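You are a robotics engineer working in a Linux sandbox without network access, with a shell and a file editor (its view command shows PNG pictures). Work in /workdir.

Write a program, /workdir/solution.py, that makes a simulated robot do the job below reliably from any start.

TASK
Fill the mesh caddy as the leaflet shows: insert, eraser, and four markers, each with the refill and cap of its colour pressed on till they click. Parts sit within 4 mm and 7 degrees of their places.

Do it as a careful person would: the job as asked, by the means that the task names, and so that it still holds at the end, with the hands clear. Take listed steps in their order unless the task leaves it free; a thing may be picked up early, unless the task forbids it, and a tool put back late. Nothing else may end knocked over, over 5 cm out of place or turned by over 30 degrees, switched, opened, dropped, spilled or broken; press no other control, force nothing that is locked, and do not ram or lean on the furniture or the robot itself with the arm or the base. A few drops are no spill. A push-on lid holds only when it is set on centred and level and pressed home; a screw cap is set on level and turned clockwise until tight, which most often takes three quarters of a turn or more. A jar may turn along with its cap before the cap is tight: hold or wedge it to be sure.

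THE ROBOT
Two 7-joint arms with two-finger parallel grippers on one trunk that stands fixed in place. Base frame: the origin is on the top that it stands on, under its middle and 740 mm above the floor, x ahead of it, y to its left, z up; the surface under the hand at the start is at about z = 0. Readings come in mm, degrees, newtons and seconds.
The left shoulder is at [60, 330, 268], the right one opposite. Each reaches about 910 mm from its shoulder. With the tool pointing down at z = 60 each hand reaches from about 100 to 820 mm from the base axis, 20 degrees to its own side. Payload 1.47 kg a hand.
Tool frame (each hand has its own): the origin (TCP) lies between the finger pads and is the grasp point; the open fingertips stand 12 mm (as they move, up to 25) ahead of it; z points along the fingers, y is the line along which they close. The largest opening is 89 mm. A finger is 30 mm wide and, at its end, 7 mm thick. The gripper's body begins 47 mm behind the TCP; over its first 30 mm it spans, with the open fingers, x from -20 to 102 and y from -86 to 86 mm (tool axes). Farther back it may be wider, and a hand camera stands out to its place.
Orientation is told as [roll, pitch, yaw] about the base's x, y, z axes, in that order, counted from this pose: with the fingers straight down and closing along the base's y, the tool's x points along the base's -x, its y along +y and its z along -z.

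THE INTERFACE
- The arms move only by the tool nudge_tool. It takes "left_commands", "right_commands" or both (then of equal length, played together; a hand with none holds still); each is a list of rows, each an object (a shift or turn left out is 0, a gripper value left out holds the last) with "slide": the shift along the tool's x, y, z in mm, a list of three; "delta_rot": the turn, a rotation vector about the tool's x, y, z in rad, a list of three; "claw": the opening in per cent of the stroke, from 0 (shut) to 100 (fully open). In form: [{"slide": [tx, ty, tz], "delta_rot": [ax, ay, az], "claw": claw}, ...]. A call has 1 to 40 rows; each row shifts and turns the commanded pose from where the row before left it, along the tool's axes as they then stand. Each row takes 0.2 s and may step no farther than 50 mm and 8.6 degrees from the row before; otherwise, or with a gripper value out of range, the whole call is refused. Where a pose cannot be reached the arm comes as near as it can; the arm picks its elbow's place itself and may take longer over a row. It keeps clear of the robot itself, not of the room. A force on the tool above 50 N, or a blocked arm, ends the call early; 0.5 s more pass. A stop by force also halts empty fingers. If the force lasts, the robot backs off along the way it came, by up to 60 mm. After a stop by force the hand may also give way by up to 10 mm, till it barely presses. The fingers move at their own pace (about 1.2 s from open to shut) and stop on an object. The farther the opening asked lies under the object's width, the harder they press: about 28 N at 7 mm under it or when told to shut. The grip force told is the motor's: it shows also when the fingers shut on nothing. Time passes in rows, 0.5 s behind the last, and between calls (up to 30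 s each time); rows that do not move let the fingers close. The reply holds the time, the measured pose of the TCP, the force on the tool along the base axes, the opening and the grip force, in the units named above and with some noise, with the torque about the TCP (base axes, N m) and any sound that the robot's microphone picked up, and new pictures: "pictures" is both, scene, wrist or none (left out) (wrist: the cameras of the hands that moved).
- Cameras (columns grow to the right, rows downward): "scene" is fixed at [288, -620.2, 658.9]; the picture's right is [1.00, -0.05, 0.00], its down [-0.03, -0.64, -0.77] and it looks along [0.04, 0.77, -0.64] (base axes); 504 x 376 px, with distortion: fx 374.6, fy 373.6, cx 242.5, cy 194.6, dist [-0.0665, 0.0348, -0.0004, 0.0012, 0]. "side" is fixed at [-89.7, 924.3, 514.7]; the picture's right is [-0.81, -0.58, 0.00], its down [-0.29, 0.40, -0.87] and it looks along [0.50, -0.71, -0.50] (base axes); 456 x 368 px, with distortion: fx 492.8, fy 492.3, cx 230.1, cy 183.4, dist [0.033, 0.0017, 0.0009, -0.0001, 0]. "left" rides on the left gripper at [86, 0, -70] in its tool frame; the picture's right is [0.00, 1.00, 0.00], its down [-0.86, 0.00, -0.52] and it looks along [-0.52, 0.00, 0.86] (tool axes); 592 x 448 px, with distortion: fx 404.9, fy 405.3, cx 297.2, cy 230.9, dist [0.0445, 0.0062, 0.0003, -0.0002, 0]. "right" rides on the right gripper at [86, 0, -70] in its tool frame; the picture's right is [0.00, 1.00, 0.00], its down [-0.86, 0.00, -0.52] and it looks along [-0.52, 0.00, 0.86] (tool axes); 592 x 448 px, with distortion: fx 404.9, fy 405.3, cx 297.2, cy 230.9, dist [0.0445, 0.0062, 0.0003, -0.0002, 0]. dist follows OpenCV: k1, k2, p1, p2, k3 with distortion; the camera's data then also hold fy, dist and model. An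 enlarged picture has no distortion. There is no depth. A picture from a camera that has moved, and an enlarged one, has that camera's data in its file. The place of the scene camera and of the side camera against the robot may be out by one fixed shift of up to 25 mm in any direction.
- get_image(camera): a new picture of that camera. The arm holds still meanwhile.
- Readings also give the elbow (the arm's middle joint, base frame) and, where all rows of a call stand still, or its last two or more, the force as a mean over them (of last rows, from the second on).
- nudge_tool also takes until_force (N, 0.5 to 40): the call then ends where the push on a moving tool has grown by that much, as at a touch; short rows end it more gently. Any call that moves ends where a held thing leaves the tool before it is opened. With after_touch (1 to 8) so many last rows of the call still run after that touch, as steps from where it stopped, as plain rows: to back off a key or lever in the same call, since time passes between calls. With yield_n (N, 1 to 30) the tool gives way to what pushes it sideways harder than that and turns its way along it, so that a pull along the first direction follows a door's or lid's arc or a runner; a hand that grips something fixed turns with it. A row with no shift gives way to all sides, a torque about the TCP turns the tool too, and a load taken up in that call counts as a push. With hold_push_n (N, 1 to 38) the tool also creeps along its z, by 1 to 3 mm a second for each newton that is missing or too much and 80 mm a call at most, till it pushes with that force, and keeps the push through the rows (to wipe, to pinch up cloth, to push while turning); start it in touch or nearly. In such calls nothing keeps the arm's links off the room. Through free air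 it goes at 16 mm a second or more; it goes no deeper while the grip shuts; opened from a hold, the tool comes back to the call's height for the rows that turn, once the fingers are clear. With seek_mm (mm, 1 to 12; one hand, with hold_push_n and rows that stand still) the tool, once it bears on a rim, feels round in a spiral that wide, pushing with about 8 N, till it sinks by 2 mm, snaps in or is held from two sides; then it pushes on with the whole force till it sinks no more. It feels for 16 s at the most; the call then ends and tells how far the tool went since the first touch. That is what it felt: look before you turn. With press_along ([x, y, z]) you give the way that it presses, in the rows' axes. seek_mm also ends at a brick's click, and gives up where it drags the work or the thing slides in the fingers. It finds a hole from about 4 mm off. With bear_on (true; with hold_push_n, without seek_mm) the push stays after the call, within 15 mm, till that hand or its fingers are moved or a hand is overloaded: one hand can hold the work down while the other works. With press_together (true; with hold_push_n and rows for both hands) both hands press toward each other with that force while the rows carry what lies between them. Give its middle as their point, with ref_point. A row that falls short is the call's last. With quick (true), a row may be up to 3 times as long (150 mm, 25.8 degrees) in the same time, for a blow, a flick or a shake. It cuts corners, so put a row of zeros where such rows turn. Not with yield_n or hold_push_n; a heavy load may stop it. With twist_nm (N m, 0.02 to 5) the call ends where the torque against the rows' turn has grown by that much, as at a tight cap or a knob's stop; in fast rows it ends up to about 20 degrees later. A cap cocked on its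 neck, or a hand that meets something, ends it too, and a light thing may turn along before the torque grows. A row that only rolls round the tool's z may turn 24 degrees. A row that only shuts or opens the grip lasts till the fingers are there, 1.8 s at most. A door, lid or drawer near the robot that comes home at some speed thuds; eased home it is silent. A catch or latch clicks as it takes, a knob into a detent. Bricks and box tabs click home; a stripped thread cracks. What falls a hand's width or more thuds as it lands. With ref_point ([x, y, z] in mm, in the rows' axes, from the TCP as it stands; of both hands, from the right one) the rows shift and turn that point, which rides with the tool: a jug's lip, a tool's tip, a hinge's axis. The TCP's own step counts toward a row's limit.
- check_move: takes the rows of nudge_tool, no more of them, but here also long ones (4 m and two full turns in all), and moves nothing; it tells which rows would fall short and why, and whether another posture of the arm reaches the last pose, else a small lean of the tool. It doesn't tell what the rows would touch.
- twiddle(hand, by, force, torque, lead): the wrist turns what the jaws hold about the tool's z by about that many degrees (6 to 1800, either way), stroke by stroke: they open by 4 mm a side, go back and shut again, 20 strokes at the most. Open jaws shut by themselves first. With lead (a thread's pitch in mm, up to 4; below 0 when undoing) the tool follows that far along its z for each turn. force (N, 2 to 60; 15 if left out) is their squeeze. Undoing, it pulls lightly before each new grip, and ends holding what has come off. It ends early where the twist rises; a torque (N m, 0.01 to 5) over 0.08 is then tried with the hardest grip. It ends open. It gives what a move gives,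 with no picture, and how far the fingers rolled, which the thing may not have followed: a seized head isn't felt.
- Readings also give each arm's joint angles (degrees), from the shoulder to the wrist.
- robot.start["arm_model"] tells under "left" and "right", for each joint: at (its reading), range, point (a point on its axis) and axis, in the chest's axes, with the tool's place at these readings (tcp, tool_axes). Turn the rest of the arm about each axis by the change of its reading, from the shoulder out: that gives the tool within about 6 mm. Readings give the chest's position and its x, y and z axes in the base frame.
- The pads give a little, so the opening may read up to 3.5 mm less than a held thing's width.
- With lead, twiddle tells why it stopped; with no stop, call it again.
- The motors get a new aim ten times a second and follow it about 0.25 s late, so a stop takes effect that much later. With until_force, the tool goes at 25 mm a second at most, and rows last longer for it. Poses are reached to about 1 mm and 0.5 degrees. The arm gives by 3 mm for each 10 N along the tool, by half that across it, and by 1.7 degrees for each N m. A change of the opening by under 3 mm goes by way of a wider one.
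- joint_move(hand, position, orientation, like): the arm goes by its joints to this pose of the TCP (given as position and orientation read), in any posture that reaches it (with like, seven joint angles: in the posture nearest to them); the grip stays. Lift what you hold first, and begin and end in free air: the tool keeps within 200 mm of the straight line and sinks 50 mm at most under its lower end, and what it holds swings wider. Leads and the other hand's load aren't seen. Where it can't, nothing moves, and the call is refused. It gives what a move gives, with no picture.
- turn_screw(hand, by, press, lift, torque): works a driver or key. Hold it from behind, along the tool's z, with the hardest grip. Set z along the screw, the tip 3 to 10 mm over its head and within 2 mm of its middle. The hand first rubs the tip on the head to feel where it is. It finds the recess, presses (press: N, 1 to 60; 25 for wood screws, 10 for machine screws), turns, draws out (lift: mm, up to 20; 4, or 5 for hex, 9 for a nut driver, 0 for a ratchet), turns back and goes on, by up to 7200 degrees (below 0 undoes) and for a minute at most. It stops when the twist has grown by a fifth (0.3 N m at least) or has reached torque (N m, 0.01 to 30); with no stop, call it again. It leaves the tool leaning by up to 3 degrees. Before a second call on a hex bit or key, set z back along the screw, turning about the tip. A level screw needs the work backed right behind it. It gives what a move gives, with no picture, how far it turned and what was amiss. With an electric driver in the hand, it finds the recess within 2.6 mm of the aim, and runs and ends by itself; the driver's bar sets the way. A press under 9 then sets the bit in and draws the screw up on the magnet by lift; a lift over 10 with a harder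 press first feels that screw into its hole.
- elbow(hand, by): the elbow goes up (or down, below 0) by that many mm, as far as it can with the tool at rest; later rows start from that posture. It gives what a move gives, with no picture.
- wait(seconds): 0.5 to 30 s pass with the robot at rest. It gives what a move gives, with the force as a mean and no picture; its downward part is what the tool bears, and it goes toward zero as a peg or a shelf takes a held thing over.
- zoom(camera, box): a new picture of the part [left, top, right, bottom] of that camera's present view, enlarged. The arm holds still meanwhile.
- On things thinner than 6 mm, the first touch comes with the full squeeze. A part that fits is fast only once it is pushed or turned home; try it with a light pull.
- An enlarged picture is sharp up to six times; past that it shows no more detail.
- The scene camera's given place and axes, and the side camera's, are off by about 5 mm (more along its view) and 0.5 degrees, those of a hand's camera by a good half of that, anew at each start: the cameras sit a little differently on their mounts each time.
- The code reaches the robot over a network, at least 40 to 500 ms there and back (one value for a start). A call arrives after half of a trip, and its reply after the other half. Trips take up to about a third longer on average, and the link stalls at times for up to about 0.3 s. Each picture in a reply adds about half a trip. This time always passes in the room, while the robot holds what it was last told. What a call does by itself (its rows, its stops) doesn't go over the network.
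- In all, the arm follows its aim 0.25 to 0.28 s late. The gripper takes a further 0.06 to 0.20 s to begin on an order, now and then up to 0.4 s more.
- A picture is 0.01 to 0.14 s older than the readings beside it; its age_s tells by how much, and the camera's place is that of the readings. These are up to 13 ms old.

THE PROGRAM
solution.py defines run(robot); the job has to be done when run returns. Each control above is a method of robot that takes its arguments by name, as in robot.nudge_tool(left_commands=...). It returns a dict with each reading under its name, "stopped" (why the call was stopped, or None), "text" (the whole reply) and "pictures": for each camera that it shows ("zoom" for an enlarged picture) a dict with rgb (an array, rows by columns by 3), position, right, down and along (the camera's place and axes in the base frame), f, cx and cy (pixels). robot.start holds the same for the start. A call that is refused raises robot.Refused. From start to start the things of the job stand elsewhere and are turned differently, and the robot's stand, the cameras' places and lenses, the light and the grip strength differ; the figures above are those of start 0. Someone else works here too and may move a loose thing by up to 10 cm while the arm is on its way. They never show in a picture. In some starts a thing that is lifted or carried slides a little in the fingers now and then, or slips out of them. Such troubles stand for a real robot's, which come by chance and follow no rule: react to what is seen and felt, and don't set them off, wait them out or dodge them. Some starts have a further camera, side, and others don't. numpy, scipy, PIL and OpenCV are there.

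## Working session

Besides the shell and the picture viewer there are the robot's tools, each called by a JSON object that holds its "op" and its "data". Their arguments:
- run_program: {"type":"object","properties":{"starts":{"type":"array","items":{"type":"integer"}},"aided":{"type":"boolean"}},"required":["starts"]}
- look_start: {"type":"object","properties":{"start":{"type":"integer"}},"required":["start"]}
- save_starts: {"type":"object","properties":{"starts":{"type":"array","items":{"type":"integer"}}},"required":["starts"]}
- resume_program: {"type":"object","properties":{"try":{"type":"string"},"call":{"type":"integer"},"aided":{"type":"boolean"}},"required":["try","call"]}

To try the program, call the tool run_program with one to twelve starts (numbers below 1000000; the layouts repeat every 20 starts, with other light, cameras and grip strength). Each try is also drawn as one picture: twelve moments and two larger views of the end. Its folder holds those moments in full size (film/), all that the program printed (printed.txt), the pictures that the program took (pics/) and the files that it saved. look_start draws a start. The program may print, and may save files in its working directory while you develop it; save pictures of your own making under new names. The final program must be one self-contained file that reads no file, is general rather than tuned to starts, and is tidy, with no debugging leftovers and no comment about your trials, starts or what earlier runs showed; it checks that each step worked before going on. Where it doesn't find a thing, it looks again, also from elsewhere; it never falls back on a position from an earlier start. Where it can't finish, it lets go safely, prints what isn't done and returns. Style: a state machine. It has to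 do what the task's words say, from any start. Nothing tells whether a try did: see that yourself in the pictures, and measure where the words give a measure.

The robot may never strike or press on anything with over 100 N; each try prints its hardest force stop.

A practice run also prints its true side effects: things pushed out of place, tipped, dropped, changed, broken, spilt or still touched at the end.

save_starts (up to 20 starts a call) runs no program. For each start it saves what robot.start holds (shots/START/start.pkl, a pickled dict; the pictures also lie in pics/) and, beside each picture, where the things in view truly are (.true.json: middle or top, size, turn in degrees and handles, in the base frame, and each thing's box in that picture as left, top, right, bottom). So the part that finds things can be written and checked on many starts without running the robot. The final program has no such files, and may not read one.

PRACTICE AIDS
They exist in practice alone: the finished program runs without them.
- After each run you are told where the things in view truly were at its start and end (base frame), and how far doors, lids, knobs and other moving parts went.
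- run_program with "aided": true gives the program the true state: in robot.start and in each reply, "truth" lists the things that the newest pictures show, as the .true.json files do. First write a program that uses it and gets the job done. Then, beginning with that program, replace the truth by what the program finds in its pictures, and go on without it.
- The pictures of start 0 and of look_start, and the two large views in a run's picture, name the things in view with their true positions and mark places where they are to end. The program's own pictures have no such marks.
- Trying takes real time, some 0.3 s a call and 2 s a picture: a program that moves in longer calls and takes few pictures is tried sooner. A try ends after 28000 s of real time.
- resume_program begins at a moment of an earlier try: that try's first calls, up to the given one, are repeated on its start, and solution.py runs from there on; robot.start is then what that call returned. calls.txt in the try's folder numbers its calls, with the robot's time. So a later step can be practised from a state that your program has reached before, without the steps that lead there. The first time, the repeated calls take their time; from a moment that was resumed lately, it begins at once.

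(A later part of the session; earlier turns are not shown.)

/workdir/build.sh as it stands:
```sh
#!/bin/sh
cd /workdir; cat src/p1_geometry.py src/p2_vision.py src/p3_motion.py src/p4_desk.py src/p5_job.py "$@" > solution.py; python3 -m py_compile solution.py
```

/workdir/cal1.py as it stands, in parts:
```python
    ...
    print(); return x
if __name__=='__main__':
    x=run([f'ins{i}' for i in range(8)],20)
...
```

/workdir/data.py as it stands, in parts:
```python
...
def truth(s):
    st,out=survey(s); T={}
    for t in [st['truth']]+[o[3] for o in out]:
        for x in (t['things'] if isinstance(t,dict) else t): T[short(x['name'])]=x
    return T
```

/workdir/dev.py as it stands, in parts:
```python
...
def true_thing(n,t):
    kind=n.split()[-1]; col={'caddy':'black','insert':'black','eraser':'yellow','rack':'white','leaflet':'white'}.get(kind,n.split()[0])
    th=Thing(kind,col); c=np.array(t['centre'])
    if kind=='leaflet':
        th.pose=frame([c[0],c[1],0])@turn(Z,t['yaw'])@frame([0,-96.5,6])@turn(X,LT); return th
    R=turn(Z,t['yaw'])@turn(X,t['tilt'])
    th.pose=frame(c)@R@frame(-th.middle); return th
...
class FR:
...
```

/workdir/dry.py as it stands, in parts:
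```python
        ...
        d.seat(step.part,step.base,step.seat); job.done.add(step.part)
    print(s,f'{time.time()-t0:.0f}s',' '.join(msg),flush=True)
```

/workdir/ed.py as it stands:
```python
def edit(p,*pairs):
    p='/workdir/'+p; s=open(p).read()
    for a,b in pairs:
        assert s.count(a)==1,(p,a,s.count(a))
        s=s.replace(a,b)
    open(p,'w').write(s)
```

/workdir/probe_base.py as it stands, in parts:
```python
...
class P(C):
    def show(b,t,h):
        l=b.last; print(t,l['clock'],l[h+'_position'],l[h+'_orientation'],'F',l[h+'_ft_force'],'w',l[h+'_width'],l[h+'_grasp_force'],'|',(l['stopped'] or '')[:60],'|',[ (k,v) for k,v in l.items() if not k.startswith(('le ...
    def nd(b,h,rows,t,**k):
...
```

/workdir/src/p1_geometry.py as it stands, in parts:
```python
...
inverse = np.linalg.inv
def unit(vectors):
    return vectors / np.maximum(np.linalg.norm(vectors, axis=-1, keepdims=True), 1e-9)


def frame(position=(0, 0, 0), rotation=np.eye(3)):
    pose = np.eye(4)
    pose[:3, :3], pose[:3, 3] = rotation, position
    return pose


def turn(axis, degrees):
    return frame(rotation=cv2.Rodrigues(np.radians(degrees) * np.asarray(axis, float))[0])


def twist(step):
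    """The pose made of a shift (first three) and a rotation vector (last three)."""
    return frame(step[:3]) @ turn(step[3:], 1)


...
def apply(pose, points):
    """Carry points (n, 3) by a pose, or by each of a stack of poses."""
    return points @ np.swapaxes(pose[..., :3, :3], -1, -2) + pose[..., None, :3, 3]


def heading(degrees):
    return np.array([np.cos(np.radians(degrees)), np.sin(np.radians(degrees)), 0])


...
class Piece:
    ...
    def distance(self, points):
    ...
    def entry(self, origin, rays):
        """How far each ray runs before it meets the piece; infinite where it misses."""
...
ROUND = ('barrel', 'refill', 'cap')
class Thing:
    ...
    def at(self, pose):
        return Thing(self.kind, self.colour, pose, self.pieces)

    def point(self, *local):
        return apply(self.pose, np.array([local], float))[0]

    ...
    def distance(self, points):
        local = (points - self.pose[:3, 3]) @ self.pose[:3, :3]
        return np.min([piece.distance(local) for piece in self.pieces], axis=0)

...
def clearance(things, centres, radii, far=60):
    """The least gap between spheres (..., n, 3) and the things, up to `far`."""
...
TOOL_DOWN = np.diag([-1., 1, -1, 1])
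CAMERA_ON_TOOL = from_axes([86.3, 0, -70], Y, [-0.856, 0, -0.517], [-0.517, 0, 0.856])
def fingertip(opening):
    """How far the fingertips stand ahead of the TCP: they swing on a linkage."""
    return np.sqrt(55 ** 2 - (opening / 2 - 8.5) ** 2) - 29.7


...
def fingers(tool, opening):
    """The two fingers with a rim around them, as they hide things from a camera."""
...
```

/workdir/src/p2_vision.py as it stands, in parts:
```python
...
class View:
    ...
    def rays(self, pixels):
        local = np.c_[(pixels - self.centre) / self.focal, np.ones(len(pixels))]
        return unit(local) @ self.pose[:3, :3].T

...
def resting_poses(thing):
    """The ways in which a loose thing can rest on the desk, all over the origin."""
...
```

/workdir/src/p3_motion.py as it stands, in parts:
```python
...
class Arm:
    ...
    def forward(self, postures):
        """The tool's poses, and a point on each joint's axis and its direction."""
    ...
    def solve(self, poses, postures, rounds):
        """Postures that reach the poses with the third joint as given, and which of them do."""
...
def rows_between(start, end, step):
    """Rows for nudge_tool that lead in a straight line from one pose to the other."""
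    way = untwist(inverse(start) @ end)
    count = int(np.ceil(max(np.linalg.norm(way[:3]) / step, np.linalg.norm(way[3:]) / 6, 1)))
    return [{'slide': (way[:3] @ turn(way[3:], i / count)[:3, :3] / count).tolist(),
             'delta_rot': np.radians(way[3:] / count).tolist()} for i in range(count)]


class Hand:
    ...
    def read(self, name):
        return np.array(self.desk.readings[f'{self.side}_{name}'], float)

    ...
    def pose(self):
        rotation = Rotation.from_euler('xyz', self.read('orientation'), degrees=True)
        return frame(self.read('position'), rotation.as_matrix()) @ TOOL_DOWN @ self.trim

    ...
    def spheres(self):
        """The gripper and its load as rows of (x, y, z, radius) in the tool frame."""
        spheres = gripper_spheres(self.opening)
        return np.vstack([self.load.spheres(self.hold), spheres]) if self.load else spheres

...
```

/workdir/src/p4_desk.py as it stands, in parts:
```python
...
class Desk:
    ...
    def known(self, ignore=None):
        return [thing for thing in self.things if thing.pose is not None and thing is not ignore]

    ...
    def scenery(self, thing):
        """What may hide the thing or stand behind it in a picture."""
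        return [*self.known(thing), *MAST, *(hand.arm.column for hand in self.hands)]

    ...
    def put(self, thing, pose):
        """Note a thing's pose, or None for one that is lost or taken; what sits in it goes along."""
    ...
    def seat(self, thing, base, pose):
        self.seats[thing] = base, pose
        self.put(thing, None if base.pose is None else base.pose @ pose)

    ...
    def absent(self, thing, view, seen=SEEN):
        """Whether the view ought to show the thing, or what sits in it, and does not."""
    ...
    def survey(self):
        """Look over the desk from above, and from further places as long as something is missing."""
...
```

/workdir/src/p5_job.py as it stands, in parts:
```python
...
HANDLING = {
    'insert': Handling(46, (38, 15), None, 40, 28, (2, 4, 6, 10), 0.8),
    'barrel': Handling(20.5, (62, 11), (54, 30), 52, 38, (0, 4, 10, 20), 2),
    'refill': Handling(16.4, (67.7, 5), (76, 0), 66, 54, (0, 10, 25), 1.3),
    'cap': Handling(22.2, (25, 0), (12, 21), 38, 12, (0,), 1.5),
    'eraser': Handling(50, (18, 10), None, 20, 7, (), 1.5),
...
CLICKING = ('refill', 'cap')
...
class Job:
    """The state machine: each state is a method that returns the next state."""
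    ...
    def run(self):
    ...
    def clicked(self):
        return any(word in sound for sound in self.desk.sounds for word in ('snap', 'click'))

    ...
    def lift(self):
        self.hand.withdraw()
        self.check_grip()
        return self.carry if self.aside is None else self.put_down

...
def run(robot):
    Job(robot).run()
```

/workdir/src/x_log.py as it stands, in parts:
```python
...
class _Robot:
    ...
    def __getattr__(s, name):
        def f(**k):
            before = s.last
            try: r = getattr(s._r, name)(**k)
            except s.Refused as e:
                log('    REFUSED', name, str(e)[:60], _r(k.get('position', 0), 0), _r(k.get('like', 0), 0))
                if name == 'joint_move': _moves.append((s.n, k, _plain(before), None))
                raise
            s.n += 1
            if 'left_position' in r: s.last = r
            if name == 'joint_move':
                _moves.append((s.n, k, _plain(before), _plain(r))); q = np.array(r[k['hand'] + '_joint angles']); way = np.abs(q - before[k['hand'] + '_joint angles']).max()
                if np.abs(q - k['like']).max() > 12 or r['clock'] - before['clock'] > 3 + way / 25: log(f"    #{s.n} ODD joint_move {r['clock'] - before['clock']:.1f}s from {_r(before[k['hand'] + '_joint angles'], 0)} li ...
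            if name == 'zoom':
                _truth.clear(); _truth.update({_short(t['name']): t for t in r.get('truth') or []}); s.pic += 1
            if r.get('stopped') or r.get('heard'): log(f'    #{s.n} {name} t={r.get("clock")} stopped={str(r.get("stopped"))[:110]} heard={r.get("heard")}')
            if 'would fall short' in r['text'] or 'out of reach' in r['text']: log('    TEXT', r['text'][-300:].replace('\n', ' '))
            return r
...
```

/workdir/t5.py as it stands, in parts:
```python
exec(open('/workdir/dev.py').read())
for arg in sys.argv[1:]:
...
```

{"op": "run_program", "data": {"starts": [1,2,10,13,14,15,16,17,18,19,3], "aided": true}}

```text
start 1: the program ran to its end; ended at 83 s after 56 calls; force stops 0; side effects: none; picture: runs/021_start1/film.png
truly, at the start (base frame, mm): mesh caddy middle [361.0, -16.0, 22.0], turned 44.0 degrees; pen insert middle [375.0, -240.0, 26.0], turned 77.0 degrees; board eraser middle [171.0, 399.0, 16.0], turned -180.0 degrees; black marker barrel middle [265.0, 211.0, 10.0], turned 101.0 degrees; red marker barrel middle [324.0, 338.0, 10.0], turned 113.0 degrees; blue marker barrel middle [208.0, 139.0, 10.0], turned 89.0 degrees; green marker barrel middle [398.0, 188.0, 10.0], turned 88.0 degrees; black refill middle [259.0, -274.0, 51.0], turned -82.0 degrees; black pen cap middle [193.0, -274.0, 23.0], turned -93.0 degrees; red refill middle [247.0, -191.0, 51.0], turned -82.0 degrees; red pen cap middle [77.0, -197.0, 23.0], turned 76.0 degrees; blue refill middle [265.0, -315.0, 51.0], turned -82.0 degrees; blue pen cap middle [171.0, 13.0, 23.0], turned 94.0 degrees; green refill middle [253.0, -232.0, 51.0], turned -82.0 degrees; green pen cap middle [389.0, -444.0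, 23.0], turned -116.0 degrees; index card box middle [585.0, -440.0, 45.0], turned -95.0 degrees
truly, at the end (base frame, mm): mesh caddy middle [361.0, -16.0, 22.0], turned 44.0 degrees; pen insert middle [375.0, -240.0, 26.0], turned 77.0 degrees; board eraser middle [171.0, 399.0, 16.0], turned -180.0 degrees; black marker barrel middle [265.0, 211.0, 10.0], turned 101.0 degrees; red marker barrel middle [324.0, 338.0, 10.0], turned 113.0 degrees; blue marker barrel middle [208.0, 139.0, 10.0], turned 89.0 degrees; green marker barrel middle [398.0, 188.0, 10.0], turned 88.0 degrees; black refill middle [259.0, -274.0, 51.0], turned -82.0 degrees; black pen cap middle [193.0, -274.0, 23.0], turned -93.0 degrees; red refill middle [247.0, -191.0, 51.0], turned -82.0 degrees; red pen cap middle [77.0, -197.0, 23.0], turned 76.0 degrees; blue refill middle [265.0, -315.0, 51.0], turned -82.0 degrees; blue pen cap middle [171.0, 13.0, 23.0], turned 94.0 degrees; green refill middle [253.0, -232.0, 51.0], turned -82.0 degrees; green pen cap middle [389.0, -444.0, 23.0], turned -116.0 degrees; refill rack middle [256.0, -253.0, 18.0], turned -82.0 degrees
CRASH eturn r
  File "solution.py", line 1202, in calibrate
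    self.review(view)
    ~~~~~~~~~~~^^^^^^
  File "solution.py", line 1785, in g
    r = f(self, *a, **k); after(self, r, *a, **k); return r
  File "solution.py", line 1118, in review
    gone += [thing] * self.absent(thing, view)
            ~~~~~~~~^~~~~~~~~~~~~~~~~~~~~~~~~~
TypeError: can't multiply sequence by non-int of type 'numpy.bool'

start 2: the program ran to its end; ended at 79 s after 52 calls; force stops 0; side effects: none; picture: runs/021_start2/film.png
truly, at the start (base frame, mm): mesh caddy middle [327.0, -63.0, 22.0], turned 105.0 degrees; pen insert middle [429.0, -271.0, 26.0], turned -86.0 degrees; board eraser middle [452.0, 212.0, 16.0], turned 138.0 degrees; black marker barrel middle [285.0, 154.0, 10.0], turned 89.0 degrees; red marker barrel middle [336.0, 327.0, 10.0], turned 112.0 degrees; blue marker barrel middle [280.0, 94.0, 10.0], turned 110.0 degrees; green marker barrel middle [297.0, 244.0, 10.0], turned 102.0 degrees; black refill middle [341.0, -279.0, 51.0], turned -84.0 degrees; black pen cap middle [172.0, -325.0, 11.0], turned 74.0 degrees; red refill middle [332.0, -195.0, 51.0], turned -84.0 degrees; red pen cap middle [426.0, -455.0, 23.0], turned -133.0 degrees; blue refill middle [345.0, -320.0, 51.0], turned -84.0 degrees; blue pen cap middle [201.0, -261.0, 23.0], turned 118.0 degrees; green refill middle [337.0, -237.0, 51.0], turned -84.0 degrees; green pen cap middle [135.0, -88.0, 23.0], turned -128.0 degrees; refill rack middle [339.0, -258.0, 18.0], turned -84.0 degrees
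truly, at the end (base frame, mm): mesh caddy middle [327.0, -63.0, 22.0], turned 105.0 degrees; pen insert middle [429.0, -271.0, 26.0], turned -86.0 degrees; board eraser middle [452.0, 212.0, 16.0], turned 138.0 degrees; black marker barrel middle [285.0, 154.0, 10.0], turned 89.0 degrees; red marker barrel middle [336.0, 327.0, 10.0], turned 112.0 degrees; blue marker barrel middle [280.0, 94.0, 10.0], turned 110.0 degrees; green marker barrel middle [297.0, 244.0, 10.0], turned 102.0 degrees; black refill middle [341.0, -279.0, 51.0], turned -84.0 degrees; black pen cap middle [172.0, -325.0, 11.0], turned 74.0 degrees; red refill middle [332.0, -195.0, 51.0], turned -84.0 degrees; red pen cap middle [426.0, -455.0, 23.0], turned -133.0 degrees; blue refill middle [345.0, -320.0, 51.0], turned -84.0 degrees; blue pen cap middle [201.0, -261.0, 23.0], turned 118.0 degrees; green refill middle [337.0, -237.0, 51.0], turned -84.0 degrees; green pen cap middle [135.0, -88.0, 23.0], turned -128.0 degrees; refill rack middle [339.0, -258.0, 18.0], turned -84.0 degrees
CRASH eturn r
  File "solution.py", line 1202, in calibrate
    self.review(view)
    ~~~~~~~~~~~^^^^^^
  File "solution.py", line 1785, in g
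    r = f(self, *a, **k); after(self, r, *a, **k); return r
  File "solution.py", line 1118, in review
    gone += [thing] * self.absent(thing, view)
            ~~~~~~~~^~~~~~~~~~~~~~~~~~~~~~~~~~
TypeError: can't multiply sequence by non-int of type 'numpy.bool'

start 10: the program ran to its end; ended at 101 s after 55 calls; force stops 0; side effects: none; picture: runs/021_start10/film.png
truly, at the start (base frame, mm): mesh caddy middle [381.0, -21.0, 22.0], turned 108.0 degrees; pen insert middle [454.0, -236.0, 26.0], turned 91.0 degrees; board eraser middle [443.0, 256.0, 16.0], turned 108.0 degrees; black marker barrel middle [307.0, 213.0, 10.0], turned 73.0 degrees; red marker barrel middle [251.0, 339.0, 10.0], turned 72.0 degrees; blue marker barrel middle [189.0, 20.0, 10.0], turned 100.0 degrees; green marker barrel middle [335.0, 274.0, 10.0], turned 93.0 degrees; black refill middle [366.0, -316.0, 51.0], turned -84.0 degrees; black pen cap middle [210.0, -371.0, 23.0], turned -168.0 degrees; red refill middle [357.0, -232.0, 51.0], turned -84.0 degrees; red pen cap middle [142.0, -72.0, 23.0], turned -95.0 degrees; blue refill middle [371.0, -358.0, 51.0], turned -84.0 degrees; blue pen cap middle [252.0, 159.0, 23.0], turned -6.0 degrees; green refill middle [362.0, -274.0, 51.0], turned -84.0 degrees; green pen cap middle [223.0, -121.0, 23.0], turned -170.0 degrees; board magnet box middle [635.0, 420.0, 30.0], turned -83.0 degrees
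truly, at the end (base frame, mm): mesh caddy middle [381.0, -21.0, 22.0], turned 108.0 degrees; pen insert middle [454.0, -236.0, 26.0], turned 91.0 degrees; board eraser middle [443.0, 256.0, 16.0], turned 108.0 degrees; black marker barrel middle [307.0, 213.0, 10.0], turned 73.0 degrees; red marker barrel middle [251.0, 339.0, 10.0], turned 72.0 degrees; blue marker barrel middle [189.0, 20.0, 10.0], turned 100.0 degrees; green marker barrel middle [335.0, 274.0, 10.0], turned 93.0 degrees; black refill middle [366.0, -316.0, 51.0], turned -84.0 degrees; black pen cap middle [210.0, -371.0, 23.0], turned -168.0 degrees; red refill middle [357.0, -232.0, 51.0], turned -84.0 degrees; red pen cap middle [142.0, -72.0, 23.0], turned -95.0 degrees; blue refill middle [371.0, -358.0, 51.0], turned -84.0 degrees; blue pen cap middle [252.0, 159.0, 23.0], turned -6.0 degrees; green refill middle [362.0, -274.0, 51.0], turned -84.0 degrees; green pen cap middle [223.0, -121.0, 23.0], turned -170.0 degrees; refill rack middle [364.0, -295.0, 18.0], turned -84.0 degrees
CRASH eturn r
  File "solution.py", line 1202, in calibrate
    self.review(view)
    ~~~~~~~~~~~^^^^^^
  File "solution.py", line 1785, in g
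    r = f(self, *a, **k); after(self, r, *a, **k); return r
  File "solution.py", line 1118, in review
    gone += [thing] * self.absent(thing, view)
            ~~~~~~~~^~~~~~~~~~~~~~~~~~~~~~~~~~
TypeError: can't multiply sequence by non-int of type 'numpy.bool'

start 13: the program ran to its end; ended at 93 s after 54 calls; force stops 0; side effects: none; picture: runs/021_start13/film.png
truly, at the start (base frame, mm): mesh caddy middle [248.0, -62.0, 22.0], turned 144.0 degrees; pen insert middle [383.0, -311.0, 26.0], turned 104.0 degrees; board eraser middle [413.0, 256.0, 16.0], turned 135.0 degrees; black marker barrel middle [174.0, 153.0, 10.0], turned 87.0 degrees; red marker barrel middle [394.0, 138.0, 10.0], turned 58.0 degrees; blue marker barrel middle [273.0, 63.0, 10.0], turned 90.0 degrees; green marker barrel middle [178.0, 233.0, 10.0], turned 106.0 degrees; black refill middle [210.0, -333.0, 51.0], turned -75.0 degrees; black pen cap middle [342.0, -473.0, 23.0], turned 67.0 degrees; red refill middle [189.0, -251.0, 51.0], turned -75.0 degrees; red pen cap middle [85.0, 17.0, 23.0], turned -155.0 degrees; blue refill middle [221.0, -373.0, 51.0], turned -75.0 degrees; blue pen cap middle [437.0, -111.0, 23.0], turned -59.0 degrees; green refill middle [199.0, -292.0, 51.0], turned -75.0 degrees; green pen cap middle [430.0, -188.0, 23.0], turned -21.0 degrees; leaflet middle [586.0, -78.0, 133.0], turned -95.0 degrees
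truly, at the end (base frame, mm): mesh caddy middle [248.0, -62.0, 22.0], turned 144.0 degrees; pen insert middle [383.0, -311.0, 26.0], turned 104.0 degrees; board eraser middle [413.0, 256.0, 16.0], turned 135.0 degrees; black marker barrel middle [174.0, 153.0, 10.0], turned 87.0 degrees; red marker barrel middle [394.0, 138.0, 10.0], turned 58.0 degrees; blue marker barrel middle [273.0, 63.0, 10.0], turned 90.0 degrees; green marker barrel middle [178.0, 233.0, 10.0], turned 106.0 degrees; black refill middle [210.0, -333.0, 51.0], turned -75.0 degrees; black pen cap middle [342.0, -473.0, 23.0], turned 67.0 degrees; red refill middle [189.0, -251.0, 51.0], turned -75.0 degrees; red pen cap middle [85.0, 17.0, 23.0], turned -155.0 degrees; blue refill middle [221.0, -373.0, 51.0], turned -75.0 degrees; blue pen cap middle [437.0, -111.0, 23.0], turned -59.0 degrees; green refill middle [199.0, -292.0, 51.0], turned -75.0 degrees; green pen cap middle [430.0, -188.0, 23.0], turned -21.0 degrees; index card box middle [585.0, -490.0, 45.0], turned -95.0 degrees
CRASH eturn r
  File "solution.py", line 1202, in calibrate
    self.review(view)
    ~~~~~~~~~~~^^^^^^
  File "solution.py", line 1785, in g
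    r = f(self, *a, **k); after(self, r, *a, **k); return r
  File "solution.py", line 1118, in review
    gone += [thing] * self.absent(thing, view)
            ~~~~~~~~^~~~~~~~~~~~~~~~~~~~~~~~~~
TypeError: can't multiply sequence by non-int of type 'numpy.bool'

start 14: the program ran to its end; ended at 88 s after 54 calls; force stops 0; side effects: none; picture: runs/021_start14/film.png
truly, at the start (base frame, mm): mesh caddy middle [363.0, 37.0, 22.0], turned 106.0 degrees; pen insert middle [371.0, -191.0, 26.0], turned 9.0 degrees; board eraser middle [424.0, 380.0, 16.0], turned -123.0 degrees; black marker barrel middle [400.0, 180.0, 10.0], turned 99.0 degrees; red marker barrel middle [235.0, 404.0, 10.0], turned 87.0 degrees; blue marker barrel middle [270.0, 250.0, 10.0], turned 73.0 degrees; green marker barrel middle [300.0, 321.0, 10.0], turned 107.0 degrees; black refill middle [219.0, -89.0, 51.0], turned -87.0 degrees; black pen cap middle [230.0, -373.0, 23.0], turned 159.0 degrees; red refill middle [214.0, -5.0, 51.0], turned -87.0 degrees; red pen cap middle [271.0, 173.0, 23.0], turned 4.0 degrees; blue refill middle [221.0, -130.0, 51.0], turned -87.0 degrees; blue pen cap middle [256.0, -306.0, 23.0], turned 42.0 degrees; green refill middle [217.0, -47.0, 51.0], turned -87.0 degrees; green pen cap middle [75.0, -167.0, 23.0], turned -69.0 degrees; refill rack middle [218.0, -68.0, 18.0], turned -87.0 degrees
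truly, at the end (base frame, mm): mesh caddy middle [363.0, 37.0, 22.0], turned 106.0 degrees; pen insert middle [371.0, -191.0, 26.0], turned 9.0 degrees; board eraser middle [424.0, 380.0, 16.0], turned -123.0 degrees; black marker barrel middle [400.0, 180.0, 10.0], turned 99.0 degrees; red marker barrel middle [235.0, 404.0, 10.0], turned 87.0 degrees; blue marker barrel middle [270.0, 250.0, 10.0], turned 73.0 degrees; green marker barrel middle [300.0, 321.0, 10.0], turned 107.0 degrees; black refill middle [219.0, -89.0, 51.0], turned -87.0 degrees; black pen cap middle [230.0, -373.0, 23.0], turned 159.0 degrees; red refill middle [214.0, -5.0, 51.0], turned -87.0 degrees; red pen cap middle [271.0, 173.0, 23.0], turned 4.0 degrees; blue refill middle [221.0, -130.0, 51.0], turned -87.0 degrees; blue pen cap middle [256.0, -306.0, 23.0], turned 42.0 degrees; green refill middle [217.0, -47.0, 51.0], turned -87.0 degrees; green pen cap middle [75.0, -167.0, 23.0], turned -69.0 degrees; refill rack middle [218.0, -68.0, 18.0], turned -87.0 degrees
CRASH eturn r
  File "solution.py", line 1202, in calibrate
    self.review(view)
    ~~~~~~~~~~~^^^^^^
  File "solution.py", line 1785, in g
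    r = f(self, *a, **k); after(self, r, *a, **k); return r
  File "solution.py", line 1118, in review
    gone += [thing] * self.absent(thing, view)
            ~~~~~~~~^~~~~~~~~~~~~~~~~~~~~~~~~~
TypeError: can't multiply sequence by non-int of type 'numpy.bool'

start 15: the program ran to its end; ended at 90 s after 55 calls; force stops 0; side effects: none; picture: runs/021_start15/film.png
truly, at the start (base frame, mm): mesh caddy middle [325.0, -1.0, 22.0], turned 147.0 degrees; pen insert middle [407.0, -220.0, 26.0], turned 77.0 degrees; board eraser middle [288.0, 428.0, 16.0], turned 153.0 degrees; black marker barrel middle [461.0, 255.0, 10.0], turned 135.0 degrees; red marker barrel middle [332.0, 336.0, 10.0], turned 72.0 degrees; blue marker barrel middle [346.0, 171.0, 10.0], turned 112.0 degrees; green marker barrel middle [225.0, 167.0, 10.0], turned 94.0 degrees; black refill middle [288.0, -271.0, 51.0], turned -97.0 degrees; black pen cap middle [545.0, -305.0, 23.0], turned -5.0 degrees; red refill middle [298.0, -187.0, 51.0], turned -97.0 degrees; red pen cap middle [99.0, -87.0, 23.0], turned -162.0 degrees; blue refill middle [283.0, -312.0, 51.0], turned -97.0 degrees; blue pen cap middle [477.0, -213.0, 23.0], turned -88.0 degrees; green refill middle [293.0, -229.0, 51.0], turned -97.0 degrees; green pen cap middle [154.0, -237.0, 23.0], turned 32.0 degrees; refill rack middle [290.0, -250.0, 18.0], turned -97.0 degrees
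truly, at the end (base frame, mm): mesh caddy middle [325.0, -1.0, 22.0], turned 147.0 degrees; pen insert middle [407.0, -220.0, 26.0], turned 77.0 degrees; board eraser middle [288.0, 428.0, 16.0], turned 153.0 degrees; black marker barrel middle [461.0, 255.0, 10.0], turned 135.0 degrees; red marker barrel middle [332.0, 336.0, 10.0], turned 72.0 degrees; blue marker barrel middle [346.0, 171.0, 10.0], turned 112.0 degrees; green marker barrel middle [225.0, 167.0, 10.0], turned 94.0 degrees; black refill middle [288.0, -271.0, 51.0], turned -97.0 degrees; black pen cap middle [545.0, -305.0, 23.0], turned -5.0 degrees; red refill middle [298.0, -187.0, 51.0], turned -97.0 degrees; red pen cap middle [99.0, -87.0, 23.0], turned -162.0 degrees; blue refill middle [283.0, -312.0, 51.0], turned -97.0 degrees; blue pen cap middle [477.0, -213.0, 23.0], turned -88.0 degrees; green refill middle [293.0, -229.0, 51.0], turned -97.0 degrees; green pen cap middle [154.0, -237.0, 23.0], turned 32.0 degrees; refill rack middle [290.0, -250.0, 18.0], turned -97.0 degrees
CRASH eturn r
  File "solution.py", line 1202, in calibrate
    self.review(view)
    ~~~~~~~~~~~^^^^^^
  File "solution.py", line 1785, in g
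    r = f(self, *a, **k); after(self, r, *a, **k); return r
  File "solution.py", line 1118, in review
    gone += [thing] * self.absent(thing, view)
            ~~~~~~~~^~~~~~~~~~~~~~~~~~~~~~~~~~
TypeError: can't multiply sequence by non-int of type 'numpy.bool'

start 16: the program ran to its end; ended at 37 s after 24 calls; force stops 0; side effects: none; picture: runs/021_start16/film.png
truly, at the start (base frame, mm): mesh caddy middle [151.0, -139.0, 22.0], turned -147.0 degrees; pen insert middle [387.0, -363.0, 26.0], turned -73.0 degrees; board eraser middle [383.0, -189.0, 16.0], turned 143.0 degrees; black marker barrel middle [308.0, 61.0, 10.0], turned 106.0 degrees; red marker barrel middle [330.0, 195.0, 10.0], turned 84.0 degrees; blue marker barrel middle [348.0, -27.0, 10.0], turned 84.0 degrees; green marker barrel middle [165.0, 16.0, 10.0], turned 94.0 degrees; black refill middle [255.0, -385.0, 51.0], turned -75.0 degrees; black pen cap middle [66.0, -442.0, 23.0], turned -73.0 degrees; red refill middle [233.0, -304.0, 51.0], turned -75.0 degrees; red pen cap middle [330.0, -98.0, 23.0], turned 139.0 degrees; blue refill middle [266.0, -426.0, 51.0], turned -75.0 degrees; blue pen cap middle [174.0, -362.0, 23.0], turned 27.0 degrees; green refill middle [244.0, -345.0, 51.0], turned -75.0 degrees; green pen cap middle [446.0, -542.0, 23.0], turned -62.0 degrees; leaflet middle [584.0, -187.0, 133.0], turned -93.0 degrees
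truly, at the end (base frame, mm): mesh caddy middle [151.0, -139.0, 22.0], turned -147.0 degrees; pen insert middle [387.0, -363.0, 26.0], turned -73.0 degrees; board eraser middle [383.0, -189.0, 16.0], turned 143.0 degrees; black marker barrel middle [308.0, 61.0, 10.0], turned 106.0 degrees; red marker barrel middle [330.0, 195.0, 10.0], turned 84.0 degrees; blue marker barrel middle [348.0, -27.0, 10.0], turned 84.0 degrees; green marker barrel middle [165.0, 16.0, 10.0], turned 94.0 degrees; black refill middle [255.0, -385.0, 51.0], turned -75.0 degrees; black pen cap middle [66.0, -442.0, 23.0], turned -73.0 degrees; red refill middle [233.0, -304.0, 51.0], turned -75.0 degrees; red pen cap middle [330.0, -98.0, 23.0], turned 139.0 degrees; blue refill middle [266.0, -426.0, 51.0], turned -75.0 degrees; blue pen cap middle [174.0, -362.0, 23.0], turned 27.0 degrees; green refill middle [244.0, -345.0, 51.0], turned -75.0 degrees; green pen cap middle [446.0, -542.0, 23.0], turned -62.0 degrees; refill rack middle [249.0, -365.0, 18.0], turned -75.0 degrees
CRASH olution.py", line 1169, in survey
    self.review(self.views[-1])
    ~~~~~~~~~~~^^^^^^^^^^^^^^^^
  File "solution.py", line 1785, in g
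    r = f(self, *a, **k); after(self, r, *a, **k); return r
  File "solution.py", line 1118, in review
    gone += [thing] * self.absent(thing, view)
            ~~~~~~~~^~~~~~~~~~~~~~~~~~~~~~~~~~
TypeError: can't multiply sequence by non-int of type 'numpy.bool'

start 17: the program ran to its end; ended at 83 s after 56 calls; force stops 0; side effects: none; picture: runs/021_start17/film.png
truly, at the start (base frame, mm): mesh caddy middle [378.0, 35.0, 22.0], turned -86.0 degrees; pen insert middle [233.0, -284.0, 26.0], turned -37.0 degrees; board eraser middle [203.0, 166.0, 16.0], turned -111.0 degrees; black marker barrel middle [437.0, 222.0, 10.0], turned 133.0 degrees; red marker barrel middle [311.0, 366.0, 10.0], turned 62.0 degrees; blue marker barrel middle [312.0, 157.0, 10.0], turned 90.0 degrees; green marker barrel middle [314.0, 231.0, 10.0], turned 83.0 degrees; black refill middle [378.0, -278.0, 51.0], turned -71.0 degrees; black pen cap middle [478.0, -69.0, 23.0], turned 62.0 degrees; red refill middle [351.0, -198.0, 51.0], turned -71.0 degrees; red pen cap middle [202.0, -179.0, 23.0], turned -40.0 degrees; blue refill middle [392.0, -318.0, 51.0], turned -71.0 degrees; blue pen cap middle [261.0, -26.0, 23.0], turned -12.0 degrees; green refill middle [365.0, -238.0, 51.0], turned -71.0 degrees; green pen cap middle [372.0, -93.0, 23.0], turned -24.0 degrees; leaflet middle [644.0, 55.0, 133.0], turned -89.0 degrees
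truly, at the end (base frame, mm): mesh caddy middle [378.0, 35.0, 22.0], turned -86.0 degrees; pen insert middle [233.0, -284.0, 26.0], turned -37.0 degrees; board eraser middle [203.0, 166.0, 16.0], turned -111.0 degrees; black marker barrel middle [437.0, 222.0, 10.0], turned 133.0 degrees; red marker barrel middle [311.0, 366.0, 10.0], turned 62.0 degrees; blue marker barrel middle [312.0, 157.0, 10.0], turned 90.0 degrees; green marker barrel middle [314.0, 231.0, 10.0], turned 83.0 degrees; black refill middle [378.0, -278.0, 51.0], turned -71.0 degrees; black pen cap middle [478.0, -69.0, 23.0], turned 62.0 degrees; red refill middle [351.0, -198.0, 51.0], turned -71.0 degrees; red pen cap middle [202.0, -179.0, 23.0], turned -40.0 degrees; blue refill middle [392.0, -318.0, 51.0], turned -71.0 degrees; blue pen cap middle [261.0, -26.0, 23.0], turned -12.0 degrees; green refill middle [365.0, -238.0, 51.0], turned -71.0 degrees; green pen cap middle [372.0, -93.0, 23.0], turned -24.0 degrees; refill rack middle [372.0, -258.0, 18.0], turned -71.0 degrees
CRASH eturn r
  File "solution.py", line 1202, in calibrate
    self.review(view)
    ~~~~~~~~~~~^^^^^^
  File "solution.py", line 1785, in g
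    r = f(self, *a, **k); after(self, r, *a, **k); return r
  File "solution.py", line 1118, in review
    gone += [thing] * self.absent(thing, view)
            ~~~~~~~~^~~~~~~~~~~~~~~~~~~~~~~~~~
TypeError: can't multiply sequence by non-int of type 'numpy.bool'

start 18: the program ran to its end; ended at 81 s after 56 calls; force stops 0; side effects: none; picture: runs/021_start18/film.png
truly, at the start (base frame, mm): mesh caddy middle [390.0, 5.0, 22.0], turned -92.0 degrees; pen insert middle [464.0, -257.0, 26.0], turned -97.0 degrees; board eraser middle [449.0, 336.0, 16.0], turned -93.0 degrees; black marker barrel middle [305.0, 218.0, 10.0], turned 104.0 degrees; red marker barrel middle [291.0, 333.0, 10.0], turned 103.0 degrees; blue marker barrel middle [425.0, 165.0, 10.0], turned 66.0 degrees; green marker barrel middle [260.0, 278.0, 10.0], turned 89.0 degrees; black refill middle [328.0, -235.0, 51.0], turned -74.0 degrees; black pen cap middle [213.0, -370.0, 23.0], turned -52.0 degrees; red refill middle [304.0, -154.0, 51.0], turned -74.0 degrees; red pen cap middle [267.0, 20.0, 23.0], turned 73.0 degrees; blue refill middle [340.0, -275.0, 51.0], turned -74.0 degrees; blue pen cap middle [217.0, 29.0, 23.0], turned 170.0 degrees; green refill middle [316.0, -195.0, 51.0], turned -74.0 degrees; green pen cap middle [418.0, -122.0, 23.0], turned 174.0 degrees; leaflet middle [636.0, -46.0, 133.0], turned -89.0 degrees
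truly, at the end (base frame, mm): mesh caddy middle [390.0, 5.0, 22.0], turned -92.0 degrees; pen insert middle [464.0, -257.0, 26.0], turned -97.0 degrees; board eraser middle [449.0, 336.0, 16.0], turned -93.0 degrees; black marker barrel middle [305.0, 218.0, 10.0], turned 104.0 degrees; red marker barrel middle [291.0, 333.0, 10.0], turned 103.0 degrees; blue marker barrel middle [425.0, 165.0, 10.0], turned 66.0 degrees; green marker barrel middle [260.0, 278.0, 10.0], turned 89.0 degrees; black refill middle [328.0, -235.0, 51.0], turned -74.0 degrees; black pen cap middle [213.0, -370.0, 23.0], turned -52.0 degrees; red refill middle [304.0, -154.0, 51.0], turned -74.0 degrees; red pen cap middle [267.0, 20.0, 23.0], turned 73.0 degrees; blue refill middle [340.0, -275.0, 51.0], turned -74.0 degrees; blue pen cap middle [217.0, 29.0, 23.0], turned 170.0 degrees; green refill middle [316.0, -195.0, 51.0], turned -74.0 degrees; green pen cap middle [418.0, -122.0, 23.0], turned 174.0 degrees; refill rack middle [322.0, -215.0, 18.0], turned -74.0 degrees
CRASH eturn r
  File "solution.py", line 1202, in calibrate
    self.review(view)
    ~~~~~~~~~~~^^^^^^
  File "solution.py", line 1785, in g
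    r = f(self, *a, **k); after(self, r, *a, **k); return r
  File "solution.py", line 1118, in review
    gone += [thing] * self.absent(thing, view)
            ~~~~~~~~^~~~~~~~~~~~~~~~~~~~~~~~~~
TypeError: can't multiply sequence by non-int of type 'numpy.bool'

start 19: the program ran to its end; ended at 104 s after 56 calls; force stops 0; side effects: none; picture: runs/021_start19/film.png
truly, at the start (base frame, mm): mesh caddy middle [340.0, 25.0, 22.0], turned 33.0 degrees; pen insert middle [470.0, -328.0, 26.0], turned -57.0 degrees; board eraser middle [479.0, 427.0, 16.0], turned -107.0 degrees; black marker barrel middle [367.0, 252.0, 10.0], turned 97.0 degrees; red marker barrel middle [337.0, 419.0, 10.0], turned 78.0 degrees; blue marker barrel middle [268.0, 185.0, 10.0], turned 93.0 degrees; green marker barrel middle [283.0, 324.0, 10.0], turned 86.0 degrees; black refill middle [343.0, -261.0, 51.0], turned -99.0 degrees; black pen cap middle [178.0, -31.0, 23.0], turned 135.0 degrees; red refill middle [356.0, -178.0, 51.0], turned -99.0 degrees; red pen cap middle [79.0, -188.0, 23.0], turned 135.0 degrees; blue refill middle [336.0, -302.0, 51.0], turned -99.0 degrees; blue pen cap middle [267.0, -261.0, 23.0], turned 73.0 degrees; green refill middle [349.0, -219.0, 51.0], turned -99.0 degrees; green pen cap middle [259.0, -132.0, 23.0], turned 170.0 degrees; refill rack middle [346.0, -240.0, 18.0], turned -99.0 degrees
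truly, at the end (base frame, mm): mesh caddy middle [340.0, 25.0, 22.0], turned 33.0 degrees; pen insert middle [470.0, -328.0, 26.0], turned -57.0 degrees; board eraser middle [479.0, 427.0, 16.0], turned -107.0 degrees; black marker barrel middle [367.0, 252.0, 10.0], turned 97.0 degrees; red marker barrel middle [337.0, 419.0, 10.0], turned 78.0 degrees; blue marker barrel middle [268.0, 185.0, 10.0], turned 93.0 degrees; green marker barrel middle [283.0, 324.0, 10.0], turned 86.0 degrees; black refill middle [343.0, -261.0, 51.0], turned -99.0 degrees; black pen cap middle [178.0, -31.0, 23.0], turned 135.0 degrees; red refill middle [356.0, -178.0, 51.0], turned -99.0 degrees; red pen cap middle [79.0, -188.0, 23.0], turned 135.0 degrees; blue refill middle [336.0, -302.0, 51.0], turned -99.0 degrees; blue pen cap middle [267.0, -261.0, 23.0], turned 73.0 degrees; green refill middle [349.0, -219.0, 51.0], turned -99.0 degrees; green pen cap middle [259.0, -132.0, 23.0], turned 170.0 degrees; index card box middle [635.0, -390.0, 45.0], turned -95.0 degrees
CRASH eturn r
  File "solution.py", line 1202, in calibrate
    self.review(view)
    ~~~~~~~~~~~^^^^^^
  File "solution.py", line 1785, in g
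    r = f(self, *a, **k); after(self, r, *a, **k); return r
  File "solution.py", line 1118, in review
    gone += [thing] * self.absent(thing, view)
            ~~~~~~~~^~~~~~~~~~~~~~~~~~~~~~~~~~
TypeError: can't multiply sequence by non-int of type 'numpy.bool'

start 3: the program ran to its end; ended at 74 s after 52 calls; force stops 0; side effects: none; picture: runs/021_start3/film.png
truly, at the start (base frame, mm): mesh caddy middle [351.0, -39.0, 22.0], turned 89.0 degrees; pen insert middle [492.0, -247.0, 26.0], turned -91.0 degrees; board eraser middle [468.0, 170.0, 16.0], turned 68.0 degrees; black marker barrel middle [352.0, 218.0, 10.0], turned 83.0 degrees; red marker barrel middle [320.0, 345.0, 10.0], turned 81.0 degrees; blue marker barrel middle [268.0, 95.0, 10.0], turned 113.0 degrees; green marker barrel middle [222.0, 212.0, 10.0], turned 68.0 degrees; black refill middle [348.0, -300.0, 51.0], turned -95.0 degrees; black pen cap middle [171.0, -387.0, 23.0], turned -178.0 degrees; red refill middle [355.0, -216.0, 51.0], turned -95.0 degrees; red pen cap middle [183.0, 4.0, 23.0], turned 138.0 degrees; blue refill middle [345.0, -342.0, 51.0], turned -95.0 degrees; blue pen cap middle [220.0, -280.0, 23.0], turned -97.0 degrees; green refill middle [352.0, -258.0, 51.0], turned -95.0 degrees; green pen cap middle [248.0, -106.0, 23.0], turned -172.0 degrees; refill rack middle [350.0, -279.0, 18.0], turned -95.0 degrees
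truly, at the end (base frame, mm): mesh caddy middle [351.0, -39.0, 22.0], turned 89.0 degrees; pen insert middle [492.0, -247.0, 26.0], turned -91.0 degrees; board eraser middle [468.0, 170.0, 16.0], turned 68.0 degrees; black marker barrel middle [352.0, 218.0, 10.0], turned 83.0 degrees; red marker barrel middle [320.0, 345.0, 10.0], turned 81.0 degrees; blue marker barrel middle [268.0, 95.0, 10.0], turned 113.0 degrees; green marker barrel middle [222.0, 212.0, 10.0], turned 68.0 degrees; black refill middle [348.0, -300.0, 51.0], turned -95.0 degrees; black pen cap middle [171.0, -387.0, 23.0], turned -178.0 degrees; red refill middle [355.0, -216.0, 51.0], turned -95.0 degrees; red pen cap middle [183.0, 4.0, 23.0], turned 138.0 degrees; blue refill middle [345.0, -342.0, 51.0], turned -95.0 degrees; blue pen cap middle [220.0, -280.0, 23.0], turned -97.0 degrees; green refill middle [352.0, -258.0, 51.0], turned -95.0 degrees; green pen cap middle [248.0, -106.0, 23.0], turned -172.0 degrees; refill rack middle [350.0, -279.0, 18.0], turned -95.0 degrees
CRASH eturn r
  File "solution.py", line 1202, in calibrate
    self.review(view)
    ~~~~~~~~~~~^^^^^^
  File "solution.py", line 1785, in g
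    r = f(self, *a, **k); after(self, r, *a, **k); return r
  File "solution.py", line 1118, in review
    gone += [thing] * self.absent(thing, view)
            ~~~~~~~~^~~~~~~~~~~~~~~~~~~~~~~~~~
TypeError: can't multiply sequence by non-int of type 'numpy.bool'
```

```bash
cd /workdir && python3 - <<'E'
from ed import edit
edit('src/p4_desk.py',
("""                    gone += [thing] * self.absent(thing, view)
""","""                    if self.absent(thing, view):
                        gone.append(thing)
"""))
E
cat data.py; cat > mock.py <<'E'
"""mock.py LAYOUT [event ...]: kinematic stand-in for the robot, to find Python errors and logic loops.
event = state:part:what[:n]  what = movepart|movecaddy|moverack|drop|dropin|slide|vanish ; fires at the n-th entry"""
exec(open('/workdir/dev.py').read())
PAINT={'black':(25,25,28),'red':(190,30,35),'green':(30,120,60),'blue':(35,45,170),'yellow':(225,185,40),'white':(235,235,235)}
class Mock:
    class Refused(Exception): pass
    def __init__(m,s):
        st,_=survey(s); T=truth(s); m.rng=np.random.default_rng(s); m.clock=0
        r=FR(); r.start=st; m.job=Job(r); m.d=m.job.desk
        for t in m.d.things: t.pose=true_thing(t.name,T[t.name]).pose
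        m.steps={x.part:x for g in m.job.stages for x in g}
        m.H={h.side:h for h in m.d.hands}; m.q={k:h.posture for k,h in m.H.items()}
        m.cmd={k:h.arm.forward(m.q[k][None])[0][0] for k,h in m.H.items()}; m.w={k:88.8 for k in m.H}; m.held={k:None for k in m.H}; m.clicked=set()
        m.start={**st,**m.reply()}; m.calls=0
    def reply(m,stopped=None,heard=None,text=''):
        r=dict(clock=m.clock,stopped=stopped,heard=heard,text=text); m.calls=getattr(m,'calls',0)+1
        for k,T in m.cmd.items():
            r.update({k+'_position':T[:3,3].tolist(),k+'_orientation':Rotation.from_matrix((T@TOOL_DOWN)[:3,:3]).as_euler('xyz',degrees=True).tolist(),
                      k+'_width':m.w[k],k+'_joint angles':m.q[k].tolist(),k+'_ft_force':[0,0,0]})
        return r
    def wait(m,seconds): return m.reply()
    def check_move(m,**k): return m.reply()
    def go(m,k,T,q):
        q,ok=m.H[k].arm.solve(T[None],np.array([q],float),12)
        if not ok[0]: return False
        m.q[k],m.cmd[k]=q[0],T
        if m.held[k]: m.held[k][0].pose=T@m.held[k][1]
        return True
    def joint_move(m,hand,position,orientation,like):
        if not m.go(hand,frame(position,Rotation.from_euler('xyz',orientation,degrees=True).as_matrix())@TOOL_DOWN,like): raise m.Refused('no way')
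        return m.reply()
    def off(m,t):
        x=m.steps[t]
        if x.base.pose is None: return np.array([99.,99,0])
        return (inverse(x.base.pose@x.seat)@t.pose)[:3,3]
    def fall(m,t,scatter=False):
        o=m.off(t); x=m.steps[t]
        if np.hypot(*o[:2])<5 and not scatter:
            high=t.kind in CLICKING and t not in m.clicked
            m.d.seat(t,x.base,x.seat@frame((6 if t.kind=='cap' else 1)*high*Z)); return
        R=resting_poses(t); ax=2 if t.kind in ROUND else 0; c=t.centre*[1,1,0]
        P=R[m.rng.integers(1,len(R))] if scatter else R[np.argmax(R[:,:3,ax]@t.pose[:3,ax])]
        for i in range(300):
            t.pose=frame(c-t.at(P).centre*[1,1,0]+m.rng.normal(0,i,3)*[1,1,0])@P
            sp=t.spheres(t.pose)
            if not scatter or clearance(m.d.scenery(t),sp[:,:3],sp[:,3])>15: break
    def nudge_tool(m,left_commands=None,right_commands=None,until_force=None):
        k='left' if left_commands else 'right'; heard=None
        assert 1<=len(left_commands or right_commands)<=40
        for row in left_commands or right_commands:
            sl,ro=np.array(row.get('slide',[0,0,0.])),np.array(row.get('delta_rot',[0,0,0.]))
            assert np.linalg.norm(sl)<=50 and np.linalg.norm(ro)<0.15
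            before=m.cmd[k]
            if not m.go(k,m.cmd[k]@twist(np.r_[sl,np.degrees(ro)]),m.q[k]): return m.reply(text='out of reach')
            down=m.cmd[k][2,3]<before[2,3]-1e-6
            if m.held[k]:
                t=m.held[k][0]; o=m.off(t); aligned=np.hypot(*o[:2])<(5 if t.kind=='eraser' else 2.5)
                if t.kind in CLICKING and aligned and o[2]<0.3 and t not in m.clicked and not until_force: m.clicked.add(t); heard='snap'
                pts=apply(t.pose,t.vertices[::3]); hit=pts[:,2].min()<0 or (aligned and o[2]<(1 if t.kind in CLICKING else 0))
                hit|=not aligned and any(x.distance(pts).min()<-1 for x in m.d.known(t) if x.kind!='rack')
                if hit and until_force and down: return m.reply(stopped='force')
            if 'claw' in row:
                w=row['claw']*.888
                if m.held[k] and w>m.w[k]: t=m.held[k][0]; m.held[k]=None; m.fall(t)
                elif not m.held[k] and w<m.w[k]:
                    for t in reversed(sorted(m.steps,key=lambda t:(t.kind=='cap',t.kind=='refill',t.kind=='barrel'))):
                        W=HANDLING[t.kind].width
                        if t.pose is not None and w<W<m.w[k] and t.distance(apply(m.cmd[k],np.array([[x,0,fingertip(W)-z] for x in (-14,0,14) for z in (1,10,20)]))).min()<-3:
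                            m.d.seats.pop(t,None); m.held[k]=(t,inverse(m.cmd[k])@t.pose); w=W; break
                if not m.held[k] or w==HANDLING[m.held[k][0].kind].width: m.w[k]=w
        return m.reply(heard=heard)
    def zoom(m,camera,box):
        k=592/(box[2]-box[0]); P=m.cmd[camera]@CAMERA_ON_TOOL; f=405*k
        img=np.full((448,592,3),135.); zb=np.full((448,592),np.inf)
        for t in (*m.d.known(),*m.d.scenery(None)[-4:],fingers(m.cmd[camera],m.w[camera])):
            for pc in t.pieces:
                L=apply(inverse(P)@t.pose,pc.vertices)
                if L[:,2].max()<5: continue
                px=L[:,:2]/np.maximum(L[:,2:],5)*f+[295.5,223.5]; a=np.clip(px.min(0)-2,0,[592,448]).astype(int); b=np.clip(px.max(0)+2,0,[592,448]).astype(int)
                if (b<=a).any(): continue
                v,u=np.mgrid[a[1]:b[1],a[0]:b[0]]; rays=unit(np.c_[(u.ravel()-295.5)/f,(v.ravel()-223.5)/f,np.ones(u.size)])@P[:3,:3].T
                dep=pc.entry((P[:3,3]-t.pose[:3,3])@t.pose[:3,:3],rays@t.pose[:3,:3]).reshape(u.shape); near=dep<zb[v,u]
                col=PAINT.get(t.colour,(150,150,150)) if pc.tinted else {'insert':(150,155,165),'eraser':(30,30,30),'leaflet':(170,170,170),'rack':(160,160,160)}.get(t.kind,(215,215,215))
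                zb[v[near],u[near]]=dep[near]; img[v[near],u[near]]=col
        img=cv2.GaussianBlur(img,(0,0),.6)+m.rng.normal(0,2,img.shape)
        return dict(text='',pictures=dict(zoom=dict(rgb=img.clip(0,255).astype(np.uint8),position=P[:3,3],right=P[:3,0],down=P[:3,1],along=P[:3,2],f=f,cx=295.5,cy=223.5)))
    def event(m,what,name):
        t=next(x for x in m.d.things if x.name==name); k=next((k for k in m.held if m.held[k]),None)
        if what.startswith('move'):
            t={'movecaddy':m.d.caddy,'moverack':m.d.rack}.get(what,t); p=t.pose
            group=[t]+[r for r in m.d.refills if t is m.d.rack and r not in m.d.seats and t.distance(r.point(0,0,5))<0]
            for i in range(500):
                M=frame(t.centre+m.rng.uniform(30,95)*heading(m.rng.uniform(0,360)))@turn(Z,m.rng.uniform(-25,25))@frame(-t.centre); sp=t.spheres(M@p)
                if clearance([x for x in m.d.scenery(t) if x not in m.d.seats and x not in group],sp[:,:3],sp[:,3])>15: break
            for x in group: m.d.put(x,M@x.pose)
        elif k and what=='slide':
            pv=frame(10*Z); m.held[k]=(t,pv@twist([1,0,4,0,5,0])@inverse(pv)@m.held[k][1]); t.pose=m.cmd[k]@m.held[k][1]
        elif k:
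            m.held[k]=None; m.w[k]=0.
            if what=='vanish': t.pose=None
            else: m.fall(t,what=='drop')
if __name__=='__main__':
    m=Mock(int(sys.argv[1])); events=[e.replace('-',' ').split(':') for e in sys.argv[2:]]; seen={}; trace=[]; t0=time.time()
    def wrap(name):
        f=getattr(Job,name)
        def g(self):
            part=self.step.part.name if self.step else ''; n=seen[name,part]=seen.get((name,part),0)+1
            for e in events:
                if e[0]==name and part.endswith(e[1]) and len(e)<5 and n==int((e+[1])[3]): m.event(e[2],part); print(' EVENT',e,part); e+=[1,1]
            if name in ('survey','revisit','put_down','give_up','measure'): print('  ',name,part,flush=True)
            return f(self)
        setattr(Job,name,g)
    for n in 'survey choose calibrate approach examine measure put_down grip lift carry align lower press release inspect revisit recover give_up'.split(): wrap(n)
    run(m)
    print(sys.argv[1:],f'{time.time()-t0:.0f}s',m.calls,'calls; not seated:',[t.name for t in m.steps if t not in m.d.seats or (t.kind in CLICKING and t not in m.clicked)])
E
export OMP_NUM_THREADS=1; timeout 560 python3 mock.py 0 > v/m0.txt 2>&1 & timeout 560 python3 mock.py 7 carry:insert:slide align:insert:movecaddy:1 carry:red-barrel:drop align:blue-barrel:dropin approach:refill:moverack lower:green-refill:dropin inspect:red-cap:movecaddy carry:blue-cap:drop carry:eraser:movecaddy > v/m1.txt 2>&1; wait; cat v/m0.txt v/m1.txt
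```

```text
import pickle,glob,json,numpy as np
def survey(s):
    return pickle.load(open(glob.glob(f'/workdir/runs/01[23]_start{s}/survey.pkl')[0],'rb'))
NAMES={'mesh caddy':'caddy','pen insert':'insert','board eraser':'eraser','refill rack':'rack'}
def short(n): return NAMES.get(n,n.replace(' marker',' ').replace(' pen',' ').replace('  ',' '))
def truth(s):
    st,out=survey(s); T={}
    for t in [st['truth']]+[o[3] for o in out]:
        for x in (t['things'] if isinstance(t,dict) else t): T[short(x['name'])]=x
    return T
   survey 
   measure insert
   measure eraser
Setback: the eraser is not where it was.
   survey eraser
   measure eraser
The caddy is filled.
['0'] 79s 505 calls; not seated: []
   survey 
   measure insert
 EVENT ['carry', 'insert', 'slide'] insert
 EVENT ['align', 'insert', 'movecaddy', '1'] insert
Setback: the caddy is not where it was.
   survey insert
   put_down insert
   measure insert
 EVENT ['carry', 'red barrel', 'drop'] red barrel
Setback: the red barrel is not in the fingers.
   revisit red barrel
Setback: the red barrel is not in the insert.
   survey red barrel
 EVENT ['align', 'blue barrel', 'dropin'] blue barrel
Setback: there is too little room to seat the blue barrel as it is held.
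   revisit blue barrel
 EVENT ['approach', 'refill', 'moverack'] green refill
Setback: the red refill is not where it was.
Setback: the blue refill is not where it was.
   survey green refill
 EVENT ['lower', 'green refill', 'dropin'] green refill
Setback: the green refill is not in the fingers.
   revisit green refill
```

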